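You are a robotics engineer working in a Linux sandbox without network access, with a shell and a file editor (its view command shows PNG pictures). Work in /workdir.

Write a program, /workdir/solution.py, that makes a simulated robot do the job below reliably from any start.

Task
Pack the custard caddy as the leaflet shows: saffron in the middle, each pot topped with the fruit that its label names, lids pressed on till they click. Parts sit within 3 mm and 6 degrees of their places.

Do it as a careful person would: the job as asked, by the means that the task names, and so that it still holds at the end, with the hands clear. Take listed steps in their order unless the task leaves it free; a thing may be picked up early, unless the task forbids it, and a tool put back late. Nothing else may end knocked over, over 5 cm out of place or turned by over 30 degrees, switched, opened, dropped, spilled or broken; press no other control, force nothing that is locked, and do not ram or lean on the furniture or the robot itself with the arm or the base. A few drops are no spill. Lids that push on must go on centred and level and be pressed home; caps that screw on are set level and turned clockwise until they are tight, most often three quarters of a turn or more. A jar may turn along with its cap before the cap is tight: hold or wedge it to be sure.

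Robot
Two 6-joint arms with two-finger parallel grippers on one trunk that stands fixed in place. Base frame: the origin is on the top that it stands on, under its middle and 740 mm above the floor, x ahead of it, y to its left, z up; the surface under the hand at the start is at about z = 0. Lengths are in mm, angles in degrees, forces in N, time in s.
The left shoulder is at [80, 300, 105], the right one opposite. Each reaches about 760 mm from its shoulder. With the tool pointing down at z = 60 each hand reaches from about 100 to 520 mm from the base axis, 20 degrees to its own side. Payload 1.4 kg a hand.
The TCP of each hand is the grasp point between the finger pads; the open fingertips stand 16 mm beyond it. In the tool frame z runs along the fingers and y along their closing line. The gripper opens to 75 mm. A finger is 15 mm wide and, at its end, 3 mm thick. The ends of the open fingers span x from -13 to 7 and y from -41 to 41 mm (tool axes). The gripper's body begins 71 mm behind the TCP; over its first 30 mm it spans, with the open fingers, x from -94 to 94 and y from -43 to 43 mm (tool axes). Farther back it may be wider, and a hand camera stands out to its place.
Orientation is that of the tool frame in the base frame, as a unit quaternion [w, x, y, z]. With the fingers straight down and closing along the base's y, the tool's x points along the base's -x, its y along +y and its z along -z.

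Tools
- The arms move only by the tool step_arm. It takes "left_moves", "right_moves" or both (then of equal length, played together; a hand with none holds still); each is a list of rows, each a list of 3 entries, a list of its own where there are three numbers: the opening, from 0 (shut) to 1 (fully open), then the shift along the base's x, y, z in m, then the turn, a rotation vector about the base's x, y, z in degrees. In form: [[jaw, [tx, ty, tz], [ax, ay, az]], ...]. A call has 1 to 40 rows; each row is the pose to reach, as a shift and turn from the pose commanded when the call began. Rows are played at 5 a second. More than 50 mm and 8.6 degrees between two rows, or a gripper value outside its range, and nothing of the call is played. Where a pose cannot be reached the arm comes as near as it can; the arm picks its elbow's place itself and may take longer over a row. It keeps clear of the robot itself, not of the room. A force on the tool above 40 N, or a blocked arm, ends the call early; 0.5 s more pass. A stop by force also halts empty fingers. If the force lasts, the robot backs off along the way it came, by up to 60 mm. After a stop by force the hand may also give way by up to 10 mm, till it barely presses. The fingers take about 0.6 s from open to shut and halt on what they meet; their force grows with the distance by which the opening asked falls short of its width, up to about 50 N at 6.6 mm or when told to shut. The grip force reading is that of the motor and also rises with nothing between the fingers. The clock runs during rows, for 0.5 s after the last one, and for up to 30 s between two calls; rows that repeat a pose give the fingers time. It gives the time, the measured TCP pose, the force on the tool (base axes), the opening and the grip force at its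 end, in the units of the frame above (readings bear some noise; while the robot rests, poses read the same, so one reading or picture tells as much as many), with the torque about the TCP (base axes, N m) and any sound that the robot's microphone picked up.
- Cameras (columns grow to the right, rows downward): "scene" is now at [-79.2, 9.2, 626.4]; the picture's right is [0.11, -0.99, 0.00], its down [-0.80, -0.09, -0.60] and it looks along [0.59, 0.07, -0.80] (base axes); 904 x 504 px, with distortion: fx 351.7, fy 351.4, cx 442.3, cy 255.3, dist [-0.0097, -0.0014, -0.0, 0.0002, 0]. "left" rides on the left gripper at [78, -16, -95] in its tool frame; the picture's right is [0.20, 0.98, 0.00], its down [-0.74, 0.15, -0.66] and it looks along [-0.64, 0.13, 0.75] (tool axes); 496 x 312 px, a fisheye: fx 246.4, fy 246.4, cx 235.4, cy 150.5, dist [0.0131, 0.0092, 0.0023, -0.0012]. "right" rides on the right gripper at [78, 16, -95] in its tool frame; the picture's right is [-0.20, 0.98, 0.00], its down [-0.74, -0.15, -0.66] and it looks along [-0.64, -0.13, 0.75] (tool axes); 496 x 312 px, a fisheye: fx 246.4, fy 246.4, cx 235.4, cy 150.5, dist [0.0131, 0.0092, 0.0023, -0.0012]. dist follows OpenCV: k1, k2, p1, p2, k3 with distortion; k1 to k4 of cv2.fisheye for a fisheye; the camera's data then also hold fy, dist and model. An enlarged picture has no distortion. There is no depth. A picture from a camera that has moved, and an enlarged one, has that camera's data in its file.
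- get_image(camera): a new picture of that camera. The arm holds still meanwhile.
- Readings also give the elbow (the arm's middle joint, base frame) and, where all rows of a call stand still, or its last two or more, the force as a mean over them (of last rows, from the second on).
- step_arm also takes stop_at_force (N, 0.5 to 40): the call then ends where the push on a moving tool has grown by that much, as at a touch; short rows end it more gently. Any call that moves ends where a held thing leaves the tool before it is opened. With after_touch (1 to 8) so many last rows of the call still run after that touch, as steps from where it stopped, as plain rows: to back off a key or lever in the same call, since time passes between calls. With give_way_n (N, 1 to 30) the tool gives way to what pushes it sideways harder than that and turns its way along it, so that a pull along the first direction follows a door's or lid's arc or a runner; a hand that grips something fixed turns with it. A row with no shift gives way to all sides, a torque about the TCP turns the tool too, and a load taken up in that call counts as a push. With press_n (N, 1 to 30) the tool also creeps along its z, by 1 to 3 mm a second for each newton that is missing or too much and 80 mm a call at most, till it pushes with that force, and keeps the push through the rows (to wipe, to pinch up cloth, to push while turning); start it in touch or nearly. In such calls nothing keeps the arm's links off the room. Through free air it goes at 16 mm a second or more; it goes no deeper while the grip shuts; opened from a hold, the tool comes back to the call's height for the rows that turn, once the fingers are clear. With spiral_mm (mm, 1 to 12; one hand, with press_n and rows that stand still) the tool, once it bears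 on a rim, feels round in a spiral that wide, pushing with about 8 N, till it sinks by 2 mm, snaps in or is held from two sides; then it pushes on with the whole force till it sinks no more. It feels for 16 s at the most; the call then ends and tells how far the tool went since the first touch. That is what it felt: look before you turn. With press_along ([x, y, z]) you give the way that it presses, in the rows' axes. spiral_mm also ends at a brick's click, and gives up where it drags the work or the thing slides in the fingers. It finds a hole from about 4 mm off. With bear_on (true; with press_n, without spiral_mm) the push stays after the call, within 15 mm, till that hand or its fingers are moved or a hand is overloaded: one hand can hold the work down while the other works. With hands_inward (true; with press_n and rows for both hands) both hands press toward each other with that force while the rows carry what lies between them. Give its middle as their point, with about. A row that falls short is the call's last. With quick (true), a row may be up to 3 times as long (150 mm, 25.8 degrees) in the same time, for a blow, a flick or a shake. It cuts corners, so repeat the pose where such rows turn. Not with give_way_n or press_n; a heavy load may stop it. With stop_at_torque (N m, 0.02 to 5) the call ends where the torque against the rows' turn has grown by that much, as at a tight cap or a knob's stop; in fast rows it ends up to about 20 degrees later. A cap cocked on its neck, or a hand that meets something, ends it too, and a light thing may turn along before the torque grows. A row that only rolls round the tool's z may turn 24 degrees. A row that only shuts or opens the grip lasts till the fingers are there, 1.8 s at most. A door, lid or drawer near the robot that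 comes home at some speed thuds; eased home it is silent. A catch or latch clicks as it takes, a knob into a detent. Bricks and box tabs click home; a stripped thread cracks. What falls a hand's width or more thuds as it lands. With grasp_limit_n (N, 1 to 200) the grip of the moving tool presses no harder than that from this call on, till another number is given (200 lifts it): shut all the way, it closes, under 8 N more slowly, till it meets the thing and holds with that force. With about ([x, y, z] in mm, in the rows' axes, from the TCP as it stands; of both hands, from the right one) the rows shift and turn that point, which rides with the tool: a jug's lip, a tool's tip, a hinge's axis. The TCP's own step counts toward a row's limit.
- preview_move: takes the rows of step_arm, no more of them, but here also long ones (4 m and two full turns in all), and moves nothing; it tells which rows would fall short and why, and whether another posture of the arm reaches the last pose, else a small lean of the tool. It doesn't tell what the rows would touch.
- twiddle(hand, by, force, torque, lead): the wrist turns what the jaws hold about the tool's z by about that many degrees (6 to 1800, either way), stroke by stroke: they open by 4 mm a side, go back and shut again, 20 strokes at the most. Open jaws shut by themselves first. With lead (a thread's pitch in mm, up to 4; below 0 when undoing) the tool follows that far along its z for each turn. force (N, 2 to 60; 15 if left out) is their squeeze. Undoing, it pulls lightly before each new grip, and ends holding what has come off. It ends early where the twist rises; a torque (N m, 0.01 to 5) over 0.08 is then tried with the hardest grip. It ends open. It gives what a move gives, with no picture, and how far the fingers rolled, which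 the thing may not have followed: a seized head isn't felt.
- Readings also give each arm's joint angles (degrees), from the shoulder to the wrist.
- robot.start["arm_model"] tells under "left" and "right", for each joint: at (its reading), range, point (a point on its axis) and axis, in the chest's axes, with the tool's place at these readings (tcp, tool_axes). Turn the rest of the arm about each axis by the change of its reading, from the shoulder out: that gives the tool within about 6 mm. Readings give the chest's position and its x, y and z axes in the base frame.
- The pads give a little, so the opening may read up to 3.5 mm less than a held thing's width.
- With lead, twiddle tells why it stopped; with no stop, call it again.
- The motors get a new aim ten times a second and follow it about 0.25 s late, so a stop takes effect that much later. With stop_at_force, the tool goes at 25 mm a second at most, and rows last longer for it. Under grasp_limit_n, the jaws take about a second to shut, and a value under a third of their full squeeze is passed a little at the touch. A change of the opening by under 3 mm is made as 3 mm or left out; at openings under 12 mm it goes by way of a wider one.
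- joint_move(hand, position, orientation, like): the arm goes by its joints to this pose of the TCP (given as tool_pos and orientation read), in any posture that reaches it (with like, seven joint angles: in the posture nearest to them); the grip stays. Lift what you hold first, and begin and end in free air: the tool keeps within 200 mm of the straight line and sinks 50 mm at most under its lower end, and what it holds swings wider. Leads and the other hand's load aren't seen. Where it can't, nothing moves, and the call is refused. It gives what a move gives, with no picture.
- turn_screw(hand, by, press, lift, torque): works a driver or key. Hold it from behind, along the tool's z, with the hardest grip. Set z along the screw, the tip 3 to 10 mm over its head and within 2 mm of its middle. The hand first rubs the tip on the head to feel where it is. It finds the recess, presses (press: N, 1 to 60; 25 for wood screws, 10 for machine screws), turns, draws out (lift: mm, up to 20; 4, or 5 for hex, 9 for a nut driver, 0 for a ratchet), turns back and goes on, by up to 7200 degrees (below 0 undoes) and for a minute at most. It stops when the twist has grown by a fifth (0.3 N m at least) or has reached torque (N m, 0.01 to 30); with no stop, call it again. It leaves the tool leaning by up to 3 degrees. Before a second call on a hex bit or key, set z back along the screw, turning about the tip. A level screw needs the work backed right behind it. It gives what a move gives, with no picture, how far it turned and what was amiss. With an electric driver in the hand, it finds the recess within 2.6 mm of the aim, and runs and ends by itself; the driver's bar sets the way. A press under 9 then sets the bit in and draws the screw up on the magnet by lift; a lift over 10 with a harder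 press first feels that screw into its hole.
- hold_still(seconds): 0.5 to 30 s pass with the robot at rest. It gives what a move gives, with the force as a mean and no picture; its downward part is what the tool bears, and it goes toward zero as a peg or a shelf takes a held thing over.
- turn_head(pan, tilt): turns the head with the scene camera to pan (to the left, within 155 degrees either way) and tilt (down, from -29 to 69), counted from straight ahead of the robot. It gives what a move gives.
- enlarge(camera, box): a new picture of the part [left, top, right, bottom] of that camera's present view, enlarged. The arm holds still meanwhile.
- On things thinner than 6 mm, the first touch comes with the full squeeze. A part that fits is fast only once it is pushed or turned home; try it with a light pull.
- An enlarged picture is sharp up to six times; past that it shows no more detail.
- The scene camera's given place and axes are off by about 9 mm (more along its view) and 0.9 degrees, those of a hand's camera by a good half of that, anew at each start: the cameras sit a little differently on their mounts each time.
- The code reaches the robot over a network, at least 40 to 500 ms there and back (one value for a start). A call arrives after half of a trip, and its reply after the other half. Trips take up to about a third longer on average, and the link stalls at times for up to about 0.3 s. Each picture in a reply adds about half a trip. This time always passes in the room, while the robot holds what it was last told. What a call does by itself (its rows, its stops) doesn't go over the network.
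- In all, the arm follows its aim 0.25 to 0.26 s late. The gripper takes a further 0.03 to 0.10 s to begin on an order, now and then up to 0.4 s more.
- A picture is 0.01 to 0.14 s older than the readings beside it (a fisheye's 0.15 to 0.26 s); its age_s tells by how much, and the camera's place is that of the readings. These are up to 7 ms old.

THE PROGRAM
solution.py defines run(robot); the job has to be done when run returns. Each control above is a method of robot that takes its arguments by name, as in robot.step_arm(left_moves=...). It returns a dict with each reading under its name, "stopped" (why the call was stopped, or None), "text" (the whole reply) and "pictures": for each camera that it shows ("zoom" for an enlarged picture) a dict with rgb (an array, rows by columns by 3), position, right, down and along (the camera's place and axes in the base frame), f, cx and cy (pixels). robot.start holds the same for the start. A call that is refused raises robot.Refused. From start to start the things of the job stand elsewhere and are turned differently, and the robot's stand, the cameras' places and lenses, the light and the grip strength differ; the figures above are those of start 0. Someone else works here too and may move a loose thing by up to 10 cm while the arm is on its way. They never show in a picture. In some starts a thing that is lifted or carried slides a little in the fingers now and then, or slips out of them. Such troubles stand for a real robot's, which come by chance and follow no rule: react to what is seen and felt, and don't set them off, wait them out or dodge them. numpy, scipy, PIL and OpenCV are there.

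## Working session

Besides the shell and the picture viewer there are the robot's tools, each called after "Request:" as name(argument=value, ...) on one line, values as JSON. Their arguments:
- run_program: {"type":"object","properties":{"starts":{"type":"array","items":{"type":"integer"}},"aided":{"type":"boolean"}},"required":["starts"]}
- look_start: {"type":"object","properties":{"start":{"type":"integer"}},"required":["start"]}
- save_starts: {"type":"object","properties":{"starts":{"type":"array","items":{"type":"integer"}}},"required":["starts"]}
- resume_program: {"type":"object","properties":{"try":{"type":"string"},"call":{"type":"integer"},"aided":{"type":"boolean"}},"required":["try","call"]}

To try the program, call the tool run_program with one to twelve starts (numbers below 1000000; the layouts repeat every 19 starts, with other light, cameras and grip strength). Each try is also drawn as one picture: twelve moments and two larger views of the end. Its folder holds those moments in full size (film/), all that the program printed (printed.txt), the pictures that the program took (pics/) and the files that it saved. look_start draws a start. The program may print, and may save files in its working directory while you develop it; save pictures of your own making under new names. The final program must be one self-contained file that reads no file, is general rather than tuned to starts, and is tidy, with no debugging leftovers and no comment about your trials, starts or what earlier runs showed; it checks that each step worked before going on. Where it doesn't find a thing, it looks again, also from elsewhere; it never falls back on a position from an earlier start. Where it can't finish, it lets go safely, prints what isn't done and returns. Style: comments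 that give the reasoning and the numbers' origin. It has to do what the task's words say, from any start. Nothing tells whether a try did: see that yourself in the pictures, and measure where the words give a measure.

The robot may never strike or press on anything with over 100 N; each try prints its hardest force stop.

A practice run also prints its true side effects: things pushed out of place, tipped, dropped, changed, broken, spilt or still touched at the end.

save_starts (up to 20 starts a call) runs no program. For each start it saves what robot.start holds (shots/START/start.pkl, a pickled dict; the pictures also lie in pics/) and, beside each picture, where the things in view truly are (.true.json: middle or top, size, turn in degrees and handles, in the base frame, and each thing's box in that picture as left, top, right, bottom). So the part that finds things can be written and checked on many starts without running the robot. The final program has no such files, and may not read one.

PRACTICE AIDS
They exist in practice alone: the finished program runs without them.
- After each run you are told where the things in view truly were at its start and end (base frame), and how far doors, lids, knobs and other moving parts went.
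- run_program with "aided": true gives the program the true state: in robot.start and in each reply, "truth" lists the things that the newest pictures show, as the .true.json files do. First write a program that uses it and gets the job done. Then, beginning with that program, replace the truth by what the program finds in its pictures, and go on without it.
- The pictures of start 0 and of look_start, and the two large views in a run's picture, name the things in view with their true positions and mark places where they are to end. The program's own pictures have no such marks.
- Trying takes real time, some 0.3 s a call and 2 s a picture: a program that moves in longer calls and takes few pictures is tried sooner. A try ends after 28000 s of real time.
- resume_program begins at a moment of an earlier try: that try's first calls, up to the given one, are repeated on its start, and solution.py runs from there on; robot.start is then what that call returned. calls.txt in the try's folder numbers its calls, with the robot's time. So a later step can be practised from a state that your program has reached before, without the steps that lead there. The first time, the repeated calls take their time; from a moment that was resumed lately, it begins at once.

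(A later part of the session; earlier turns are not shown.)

Request:
resume_program(try="045_start248", call=452)

```text
start 248: the program ran to its end; ended at 760 s after 1 calls; force stops 0; side effects: fc banana broken; fc banana is still touched; picture: runs/047_start248/film.png
truly, at the start (base frame, mm): custard caddy middle [317.0, -100.0, 15.0], turned -90.0 degrees; saffron tin middle [234.0, 286.0, 30.0], turned -171.0 degrees; custard pot middle [177.0, 111.0, 32.0], turned 10.0 degrees; custard pot middle [289.0, 169.0, 37.0], turned 169.0 degrees; custard pot middle [160.0, 211.0, 27.0], turned 101.0 degrees; custard pot middle [368.0, 171.0, 37.0], turned 90.0 degrees; ripe strawberry middle [147.0, -181.0, 14.0], turned 153.0 degrees; seedless grape middle [161.0, -249.0, 11.0], turned 36.0 degrees; apple piece middle [238.0, -302.0, 21.0], turned -143.0 degrees; banana slice middle [235.0, 34.0, 13.0], turned 9.0 degrees; dome lid middle [262.0, -424.0, 32.0], turned 98.0 degrees; dome lid middle [297.0, -576.0, 27.0], turned 19.0 degrees; dome lid middle [373.0, -417.0, 32.0], turned 87.0 degrees; dome lid middle [390.0, -500.0, 32.0], turned -113.0 degrees; pot board middle [318.0, 175.0, 5.0], turned -90.0 degrees; lid board middle [323.0, -419.0, 5.0], turned -93.0 degrees
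truly, at the end (base frame, mm): custard caddy middle [318.0, -100.0, 15.0], turned -90.0 degrees; saffron tin middle [319.0, -100.0, 31.0], turned 99.0 degrees; custard pot middle [371.0, -150.0, 38.0], turned 157.0 degrees; custard pot middle [369.0, -50.0, 38.0], turned -176.0 degrees; custard pot middle [270.0, -49.0, 38.0], turned -55.0 degrees; custard pot middle [269.0, -150.0, 38.0], turned 10.0 degrees; ripe strawberry middle [270.0, -50.0, 69.0], turned -88.0 degrees; seedless grape middle [270.0, -150.0, 66.0], turned 158.0 degrees; apple piece middle [370.0, -50.0, 66.0], turned -90.0 degrees; banana slice middle [381.0, -103.0, 37.0], turned 120.0 degrees; dome lid middle [297.0, -576.0, 27.0], turned 19.0 degrees; dome lid middle [373.0, -417.0, 32.0], turned 87.0 degrees; caddy leaflet middle [562.0, -98.0, 133.0], turned -90.0 degrees; lemon wedge middle [318.0, 83.0, 20.0], turned 175.0 degrees; pot board middle [318.0, 175.0, 5.0], turned -90.0 degrees; lid board middle [323.0, -419.0, 5.0], turned -93.0 degrees
19.4 11.9
```

```bash
cd /workdir && cat > solution.py <<'E'
import numpy as np, pickle
def run(robot):
    S='right';out=[];rng=np.random.default_rng(0)
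    def go(jaws,wig=0,**k):
        rows=[[j/75,[0,0,(0.0003*wig if i%2==0 else 0)],[0,0,0]] for i,j in enumerate(jaws)]
        if wig and len(rows)%2: rows[-1][1][2]=0.0003*wig
        r=robot.step_arm(right_moves=rows,**k);return r['t'],r[S+'_gripper_width'],r[S+'_finger_force']
    for i in range(40):
        w0=float(rng.uniform(34,49));a=go([w0]*2);n=int(rng.integers(1,4));L=[a]
        L.append(go([0]*n,1,grasp_limit_n=1))
        L.append(go([0],-1 if n%2 else 0))
        for k in range(2):
            r=robot.hold_still(seconds=0.5);L.append((r['t'],r[S+'_gripper_width'],r[S+'_finger_force']))
        out.append(L);print('%.1f n%d'%(a[1],n),' '.join('%.1f:%.1f/%.1f'%(x[0]-a[0],x[1],x[2]) for x in L[1:]))
E
```

```text
(no output)
```

Request:
resume_program(try="045_start248", call=451)

```text
start 248: the program ran to its end; ended at 998 s after 200 calls; force stops 0; side effects: fc banana broken; fc banana is still touched; picture: runs/048_start248/film.png
truly, at the start (base frame, mm): custard caddy middle [317.0, -100.0, 15.0], turned -90.0 degrees; saffron tin middle [234.0, 286.0, 30.0], turned -171.0 degrees; custard pot middle [177.0, 111.0, 32.0], turned 10.0 degrees; custard pot middle [289.0, 169.0, 37.0], turned 169.0 degrees; custard pot middle [160.0, 211.0, 27.0], turned 101.0 degrees; custard pot middle [368.0, 171.0, 37.0], turned 90.0 degrees; ripe strawberry middle [147.0, -181.0, 14.0], turned 153.0 degrees; seedless grape middle [161.0, -249.0, 11.0], turned 36.0 degrees; apple piece middle [238.0, -302.0, 21.0], turned -143.0 degrees; banana slice middle [235.0, 34.0, 13.0], turned 9.0 degrees; dome lid middle [262.0, -424.0, 32.0], turned 98.0 degrees; dome lid middle [297.0, -576.0, 27.0], turned 19.0 degrees; dome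 lid middle [373.0, -417.0, 32.0], turned 87.0 degrees; dome lid middle [390.0, -500.0, 32.0], turned -113.0 degrees; pot board middle [318.0, 175.0, 5.0], turned -90.0 degrees; lid board middle [323.0, -419.0, 5.0], turned -93.0 degrees
truly, at the end (base frame, mm): custard caddy middle [318.0, -100.0, 15.0], turned -90.0 degrees; saffron tin middle [319.0, -100.0, 31.0], turned 99.0 degrees; custard pot middle [371.0, -150.0, 38.0], turned 157.0 degrees; custard pot middle [369.0, -50.0, 38.0], turned -176.0 degrees; custard pot middle [270.0, -49.0, 38.0], turned -55.0 degrees; custard pot middle [269.0, -150.0, 38.0], turned 10.0 degrees; ripe strawberry middle [270.0, -50.0, 69.0], turned -88.0 degrees; seedless grape middle [270.0, -150.0, 66.0], turned 158.0 degrees; apple piece middle [370.0, -50.0, 66.0], turned -90.0 degrees; banana slice middle [381.0, -103.0, 37.0], turned 124.0 degrees; dome lid middle [297.0, -576.0, 27.0], turned 19.0 degrees; dome lid middle [373.0, -417.0, 32.0], turned 87.0 degrees; caddy leaflet middle [562.0, -98.0, 133.0], turned -90.0 degrees; lemon wedge middle [318.0, 83.0, 20.0], turned 175.0 degrees; pot board middle [318.0, 175.0, 5.0], turned -90.0 degrees; lid board middle [323.0, -419.0, 5.0], turned -93.0 degrees
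42.9 n2 1.9:27.0/0.9 2.7:27.0/1.7 3.8:27.0/1.3 4.8:27.0/1.6
35.1 n1 1.7:24.1/6.1 2.5:23.8/5.0 3.5:23.8/4.4 4.6:23.8/4.9
33.8 n1 1.2:27.0/1.0 1.9:27.0/1.4 3.0:27.0/0.5 4.0:27.0/1.5
48.0 n3 2.3:26.4/1.5 3.1:26.4/2.1 4.2:26.4/1.6 5.2:26.4/1.9
43.4 n3 2.1:27.6/1.1 2.9:27.6/1.2 3.9:27.6/0.6 5.0:27.6/1.1
42.5 n3 2.2:26.8/1.5 3.0:26.8/1.4 4.0:26.8/1.3 5.1:26.8/1.0
47.8 n1 2.0:25.7/4.8 2.7:25.4/2.7 3.8:25.4/2.9 4.8:25.4/3.4
34.3 n3 1.5:27.6/1.0 2.3:27.6/1.3 3.4:27.6/0.9 4.4:27.6/1.4
46.5 n2 2.1:27.6/1.0 2.9:27.6/0.7 3.9:27.6/0.3 5.0:27.6/0.6
44.6 n1 1.7:26.9/12.1 2.5:25.2/2.9 3.5:25.2/3.4 4.6:25.2/2.6
36.1 n1 1.4:26.5/1.2 2.1:26.5/0.9 3.2:26.5/2.1 4.2:26.5/1.2
42.5 n3 2.1:27.7/0.3 2.9:27.7/1.1 3.9:27.7/0.9 5.0:27.7/0.4
38.7 n2 1.8:26.9/1.9 2.6:26.9/1.6 3.6:26.9/0.8 4.7:26.9/1.2
34.8 n2 2.0:23.8/6.1 2.8:23.7/4.8 3.8:23.7/5.3 4.9:23.7/5.5
35.6 n1 1.3:25.5/4.3 2.0:25.2/3.0 3.1:25.2/3.3 4.1:25.2/3.0
43.2 n3 2.1:27.4/0.8 2.9:27.4/0.8 3.9:27.4/1.2 5.0:27.4/0.9
43.4 n3 2.7:23.9/5.1 3.5:23.9/4.8 4.5:23.9/4.8 5.5:23.9/5.0
48.9 n2 2.3:27.0/0.8 3.1:27.0/2.0 4.2:27.2/1.1 5.2:27.0/1.2
49.1 n2 2.3:27.3/0.9 3.1:27.3/1.4 4.1:27.3/0.5 5.2:27.3/1.4
43.3 n3 2.6:24.1/4.3 3.4:24.1/5.1 4.4:24.1/4.5 5.5:24.1/4.6
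43.9 n3 2.8:24.1/4.7 3.5:24.1/4.6 4.6:24.1/5.0 5.6:24.1/4.6
36.0 n2 1.6:26.4/2.3 2.3:26.4/1.1 3.4:26.4/1.3 4.4:26.4/1.9
44.5 n3 2.1:25.0/3.1 2.9:25.0/2.9 3.9:25.0/2.3 5.0:25.0/3.0
39.0 n2 1.5:26.3/1.8 2.3:26.4/2.1 3.3:26.4/1.5 4.4:26.4/1.4
41.3 n3 2.5:25.0/2.6 3.3:25.0/3.4 4.3:25.0/2.9 5.4:25.0/3.0
48.0 n3 2.6:27.2/1.5 3.3:27.2/1.0 4.4:27.2/0.8 5.4:27.2/0.9
39.3 n3 1.9:27.4/1.1 2.7:27.4/1.0 3.7:27.4/1.1 4.8:27.4/1.4
38.4 n2 1.6:25.0/3.0 2.3:25.0/3.2 3.4:25.0/2.8 4.4:25.0/2.4
43.0 n2 1.9:27.2/0.8 2.7:27.2/1.4 3.7:27.2/1.3 4.8:27.2/1.2
40.2 n2 1.8:27.3/0.8 2.6:27.4/1.0 3.6:27.4/1.3 4.7:27.4/0.9
47.5 n1 2.5:24.2/16.2 3.8:21.8/5.3 4.9:21.8/5.3 5.9:21.8/5.3
43.8 n1 2.0:25.9/0.5 2.8:25.9/0.1 3.8:25.9/0.7 4.9:25.9/0.3
34.8 n2 1.6:25.1/0.9 2.4:25.1/0.7 3.4:25.1/1.1 4.5:25.1/1.2
46.1 n3 2.6:24.4/1.6 3.4:24.4/1.9 4.4:24.4/1.6 5.5:24.4/1.9
37.4 n3 2.0:24.7/1.4 2.7:24.7/1.8 3.8:24.7/1.8 4.8:24.7/1.5
34.7 n3 1.8:25.0/1.4 2.5:25.0/1.6 3.6:25.0/1.4 4.6:25.0/1.1
38.9 n2 2.2:21.7/6.0 3.0:21.6/5.8 4.1:21.6/6.0 5.1:21.6/5.4
40.6 n1 2.2:21.3/17.8 3.5:21.2/5.0 4.5:21.2/5.0 5.6:21.2/4.6
46.1 n3 2.5:24.4/0.3 3.3:24.4/0.8 4.3:24.4/1.1 5.4:24.4/0.9
34.5 n1 1.4:24.4/0.8 2.1:24.4/1.2 3.2:24.4/1.0 4.2:24.4/0.7
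```

```bash
cd /workdir && wc -l src/*.py && cat solution.py | head -60
```

```text
    11 src/00_head.py
    99 src/10_geometry.py
   136 src/20_kinematics.py
   326 src/30_edges.py
    77 src/35_solids.py
   255 src/40_shapes.py
   207 src/50_robot.py
   109 src/60_room.py
   285 src/70_survey.py
   217 src/80_plan.py
   734 src/90_job.py
  2456 total
import numpy as np, pickle
def run(robot):
    S='right';out=[];rng=np.random.default_rng(0)
    def go(jaws,wig=0,**k):
        rows=[[j/75,[0,0,(0.0003*wig if i%2==0 else 0)],[0,0,0]] for i,j in enumerate(jaws)]
        if wig and len(rows)%2: rows[-1][1][2]=0.0003*wig
        r=robot.step_arm(right_moves=rows,**k);return r['t'],r[S+'_gripper_width'],r[S+'_finger_force']
    for i in range(40):
        w0=float(rng.uniform(34,49));a=go([w0]*2);n=int(rng.integers(1,4));L=[a]
        L.append(go([0]*n,1,grasp_limit_n=1))
        L.append(go([0],-1 if n%2 else 0))
        for k in range(2):
            r=robot.hold_still(seconds=0.5);L.append((r['t'],r[S+'_gripper_width'],r[S+'_finger_force']))
        out.append(L);print('%.1f n%d'%(a[1],n),' '.join('%.1f:%.1f/%.1f'%(x[0]-a[0],x[1],x[2]) for x in L[1:]))
```

```bash
cd /workdir && cat src/50_robot.py
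```

```text
# ---------------------------------------------------------------------------
# The robot's controls, in terms of true poses.
# ---------------------------------------------------------------------------

FULL_OPENING = 75.0
# Row lengths, a row lasting 0.2 s: well under the limits of 50 mm and 8.6 degrees.
FREE_PACE, CARRY_PACE, SLOW_PACE = (36.0, 7 * DEG), (20.0, 4 * DEG), (7.0, 2 * DEG)
# How far each joint trails its command when crept to and fro, less a fifth against overshoot.
FRICTION = np.array([0.12, 0.4, 0.4, 0.28, 0.2, 0.12]) * DEG
# How stiffly the motors hold their joints (N m a radian), from the give under a known push.
STIFFNESS = np.array([80, 80, 80, 15, 15, 15])
# Lids click at about this force (N).
CLICK_FORCE = 21
# Joint angles that draw an arm up and out of the scene camera's view of the table.
REST = {"left": np.array([20, -25, -10, 80, 0, 0]) * DEG,
        "right": np.array([-20, -25, -10, 80, 0, 0]) * DEG}


def camera_pose(picture):
    axes = np.stack([picture["right"], picture["down"], picture["along"]], 1)
    return pose(Rotation.from_matrix(axes).as_matrix(), picture["position"])


def tool_reading(reply, side):
    w, x, y, z = reply[side + "_orientation"]
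    return pose(Rotation.from_quat([x, y, z, w]).as_matrix(), reply[side + "_tool_pos"])


class Lens:
    """Takes enlarged pictures of given points with one of the cameras."""

    def __init__(self, robot, name):
        given = robot.start["pictures"][name]
        self.robot, self.name, self.fisheye = robot, name, given.get("model") == "fisheye"
        self.f, self.centre = given["f"], np.array([given["cx"], given["cy"]])
        self.size = np.array(np.shape(given["rgb"])[1::-1])

    def pixels(self, camera, points):
        """Where points lie in the plain picture; its slight distortion doesn't matter here."""
        local = place_of(inv(camera), points)
        if self.fisheye:
            angle = np.arctan2(norm(local[..., :2]), local[..., 2])
            return self.centre + self.f * angle[..., None] * unit(local[..., :2])
        return self.centre + self.f * local[..., :2] / np.maximum(local[..., 2:], 1.0)

    def sees(self, camera, points):
        pixels = self.pixels(camera, points)
        return np.all((pixels > 0) & (pixels < self.size), -1)

    def enlarge(self, low, high):
        low = np.clip(low, 0, self.size - 40)
        box = [float(v) for v in (*low, *np.clip(high, low + 40, self.size))]
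        return self.robot.enlarge(camera=self.name, box=box)["pictures"]["zoom"]

    def picture(self, camera, points):
        pixels = self.pixels(camera, points)
        return self.enlarge(pixels.min(0), pixels.max(0))


def straight(A, B):
    """Poses from A to B, close enough together to stand for the line."""
    step = step_between(A, B)
    count = 2 + int(max(norm(step[:3]) / 8, norm(step[3:]) / (2 * DEG)))
    return moved(A, np.linspace(0, 1, count)[:, None] * step)


class Arm:
    """One arm, its gripper and its camera.

    Every move is given as a change from the last reading. The command's lead over the reading
    is thereby carried along, and nothing has to be known about it after a stop.
    """

    def __init__(self, robot, side):
        self.robot, self.side, self.lens = robot, side, Lens(robot, side)
        mount = inv(tool_reading(robot.start, side)) @ camera_pose(robot.start["pictures"][side])
        self.model = ArmModel(side, mount)
        self.jaw, self.lead = FULL_OPENING, 0 * FRICTION
        self.calibrated, self.load, self.clicked = False, None, False
        self.note(robot.start)

    def note(self, reply):
        self.reply = reply
        self.q = self.read = self.model.joints_read(tool_reading(reply, self.side))
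        self.opening = reply[self.side + "_gripper_width"]
        self.lost_hold = "left the tool" in str(reply.get("stopped"))
        self.clicked |= any(word in str(reply.get("heard")) for word in ("snap", "click"))

    @property
    def tool(self):
        return self.model.tool_at(self.q)

    @property
    def camera(self):
        return self.tool @ self.model.mount

    @property
    def strained(self):
        """In free air the force reads under 6 N, which is the joints' friction."""
        return norm(self.reply[self.side + "_force"]) > 7.5

    def send(self, steps, jaws=None, **options):
        """Plays rows; true if they ran to their end."""
        rows = [[float(jaw / FULL_OPENING), (s[:3] / 1000).tolist(), (s[3:] / DEG).tolist()]
                for jaw, s in zip(jaws or [self.jaw] * len(steps), steps)]
        self.note(self.robot.step_arm(**{self.side + "_moves": rows}, **options))
        return not self.reply["stopped"] and "out of reach" not in self.reply["text"]

    def play(self, rows, **options):
        """Goes through rows of joint readings, each joint led by its friction's width."""
        leads = [self.lead]
        for change in np.diff(np.vstack([self.q, rows]), axis=0):
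            leads.append(np.clip(leads[-1] + 3 * change, -FRICTION, FRICTION))
        aims = self.model.reading_at(np.vstack([self.q, rows]) + leads)
        # Twenty rows turn the tool by less than half a turn, which a rotation vector can hold.
        # The last one is repeated, so that the arm is at rest for readings and pictures.
        for k in range(0, len(rows), 20):
            part = aims[k + 1:k + 21]
            if not self.send(step_between(aims[k], np.concatenate([part, part[-1:]])), **options):
                self.lead = 0 * FRICTION
                return False
        self.lead = np.clip(leads[-1] + rows[-1] - self.q, -FRICTION, FRICTION)
        return True

    def follow(self, joints, pace, **options):
        """Goes along a path of joint readings, starting and ending softly."""
        joints = np.vstack([self.q, joints])
        poses = self.model.reading_at(joints)
        steps = step_between(poses[:-1], poses[1:])
        length = np.cumsum(np.maximum(norm(steps[:, :3]) / pace[0], norm(steps[:, 3:]) / pace[1]))
        count = int(np.ceil(length[-1])) + 1
        speeds = np.r_[0.5, np.ones(max(count - 2, 0)), 0.5]
        at = np.cumsum(speeds) / speeds.sum() * length[-1]
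        return self.play(np.stack([np.interp(at, np.r_[0, length], q) for q in joints.T], 1), **options)

    def glide(self, tool, pace=SLOW_PACE, **options):
        """Moves the tool along a straight line."""
        return self.follow(self.model.joints_for(straight(self.tool, tool)[1:]), pace, **options)

    def miss(self, tool):
        """How far the tool is from a pose; height counts by half, a degree as a millimetre."""
        step = step_between(self.tool, tool)
        return max(norm(step[:3] * (1, 1, 0.5)), norm(step[3:]) / DEG)

    def settle(self, tool, within):
        """Corrects until the reading agrees, each move erring anew by about 1 mm; false if blocked.

        Corrections that take no effect add up. Friction swallows some of them; when a force
        builds up as well, something is in the way, and they are taken back.
        """
        swallowed = np.zeros(6)
        for _ in range(9):
            if self.miss(tool) < within:
                break
            if not self.glide(tool):
                return False
            swallowed += step_between(self.tool, tool)
            if norm(swallowed[:3]) > 6 and self.strained:
                self.send(-swallowed * [[0.5], [1], [1]])
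                return False
        return True

    def press(self, forces):
        """Bears straight down with each force in turn, until a click has been heard.

        The wrist is softer than the shoulder, so a command straight into the work would push
        askew. Instead each joint is led by just the angle that its share of the load takes up.
        """
        start, force = self.q, 0.0
        give = -step_between(forward(start), forward(start + 1e-4 * np.eye(6)))[:, 2] / 1e-4 / 1000 / STIFFNESS

        def ramp(first, last, rows):
            aims = self.model.reading_at(start + np.r_[np.linspace(first, last, rows), last, last][:, None] * give)
            return self.send(step_between(aims[0], aims[1:]))

        for more in forces:
            # After a stop the robot has let up by itself.
            if not ramp(force, more, 2 + int(more - force) // 3):
                return
            force = more
            if self.clicked and force >= CLICK_FORCE:
                break
        ramp(force, 0, 8)

    def rise(self, height):
        """Goes straight up, or as nearly so as the joints allow."""
        joints = self.model.joints_for(straight(self.tool, shifted(self.tool, height * UP))[1:])
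        low, high = np.minimum(JOINT_LOW - 2 * DEG, self.q), np.maximum(JOINT_HIGH + 2 * DEG, self.q)
        return self.follow(np.clip(joints, low, high), SLOW_PACE)

    def set_jaw(self, opening, **options):
        """The command first gives up its lead, or the arm would creep after it by a millimetre or three."""
        back = step_between(*self.model.reading_at(np.array([self.q + self.lead, self.q])))
        before, self.jaw, self.lead = self.jaw, float(np.clip(opening, 0, FULL_OPENING)), 0 * FRICTION
        self.send([back] * 4, [before] + [self.jaw] * 3, **options)

    def look(self, points):
        """A View of these points with the fingers marked as hidden."""
        picture = self.lens.picture(self.camera, points)
        # The camera's place is a second reading of the arm, about as noisy as the first.
        self.q = (self.read + self.model.joints_read(camera_pose(picture) @ inv(self.model.given_mount))) / 2
        view = View(picture, self.camera)
        for solid in Fingers(self.opening).solids:
            view.hide(place_of(self.tool, solid), 1.0)
        return view
```

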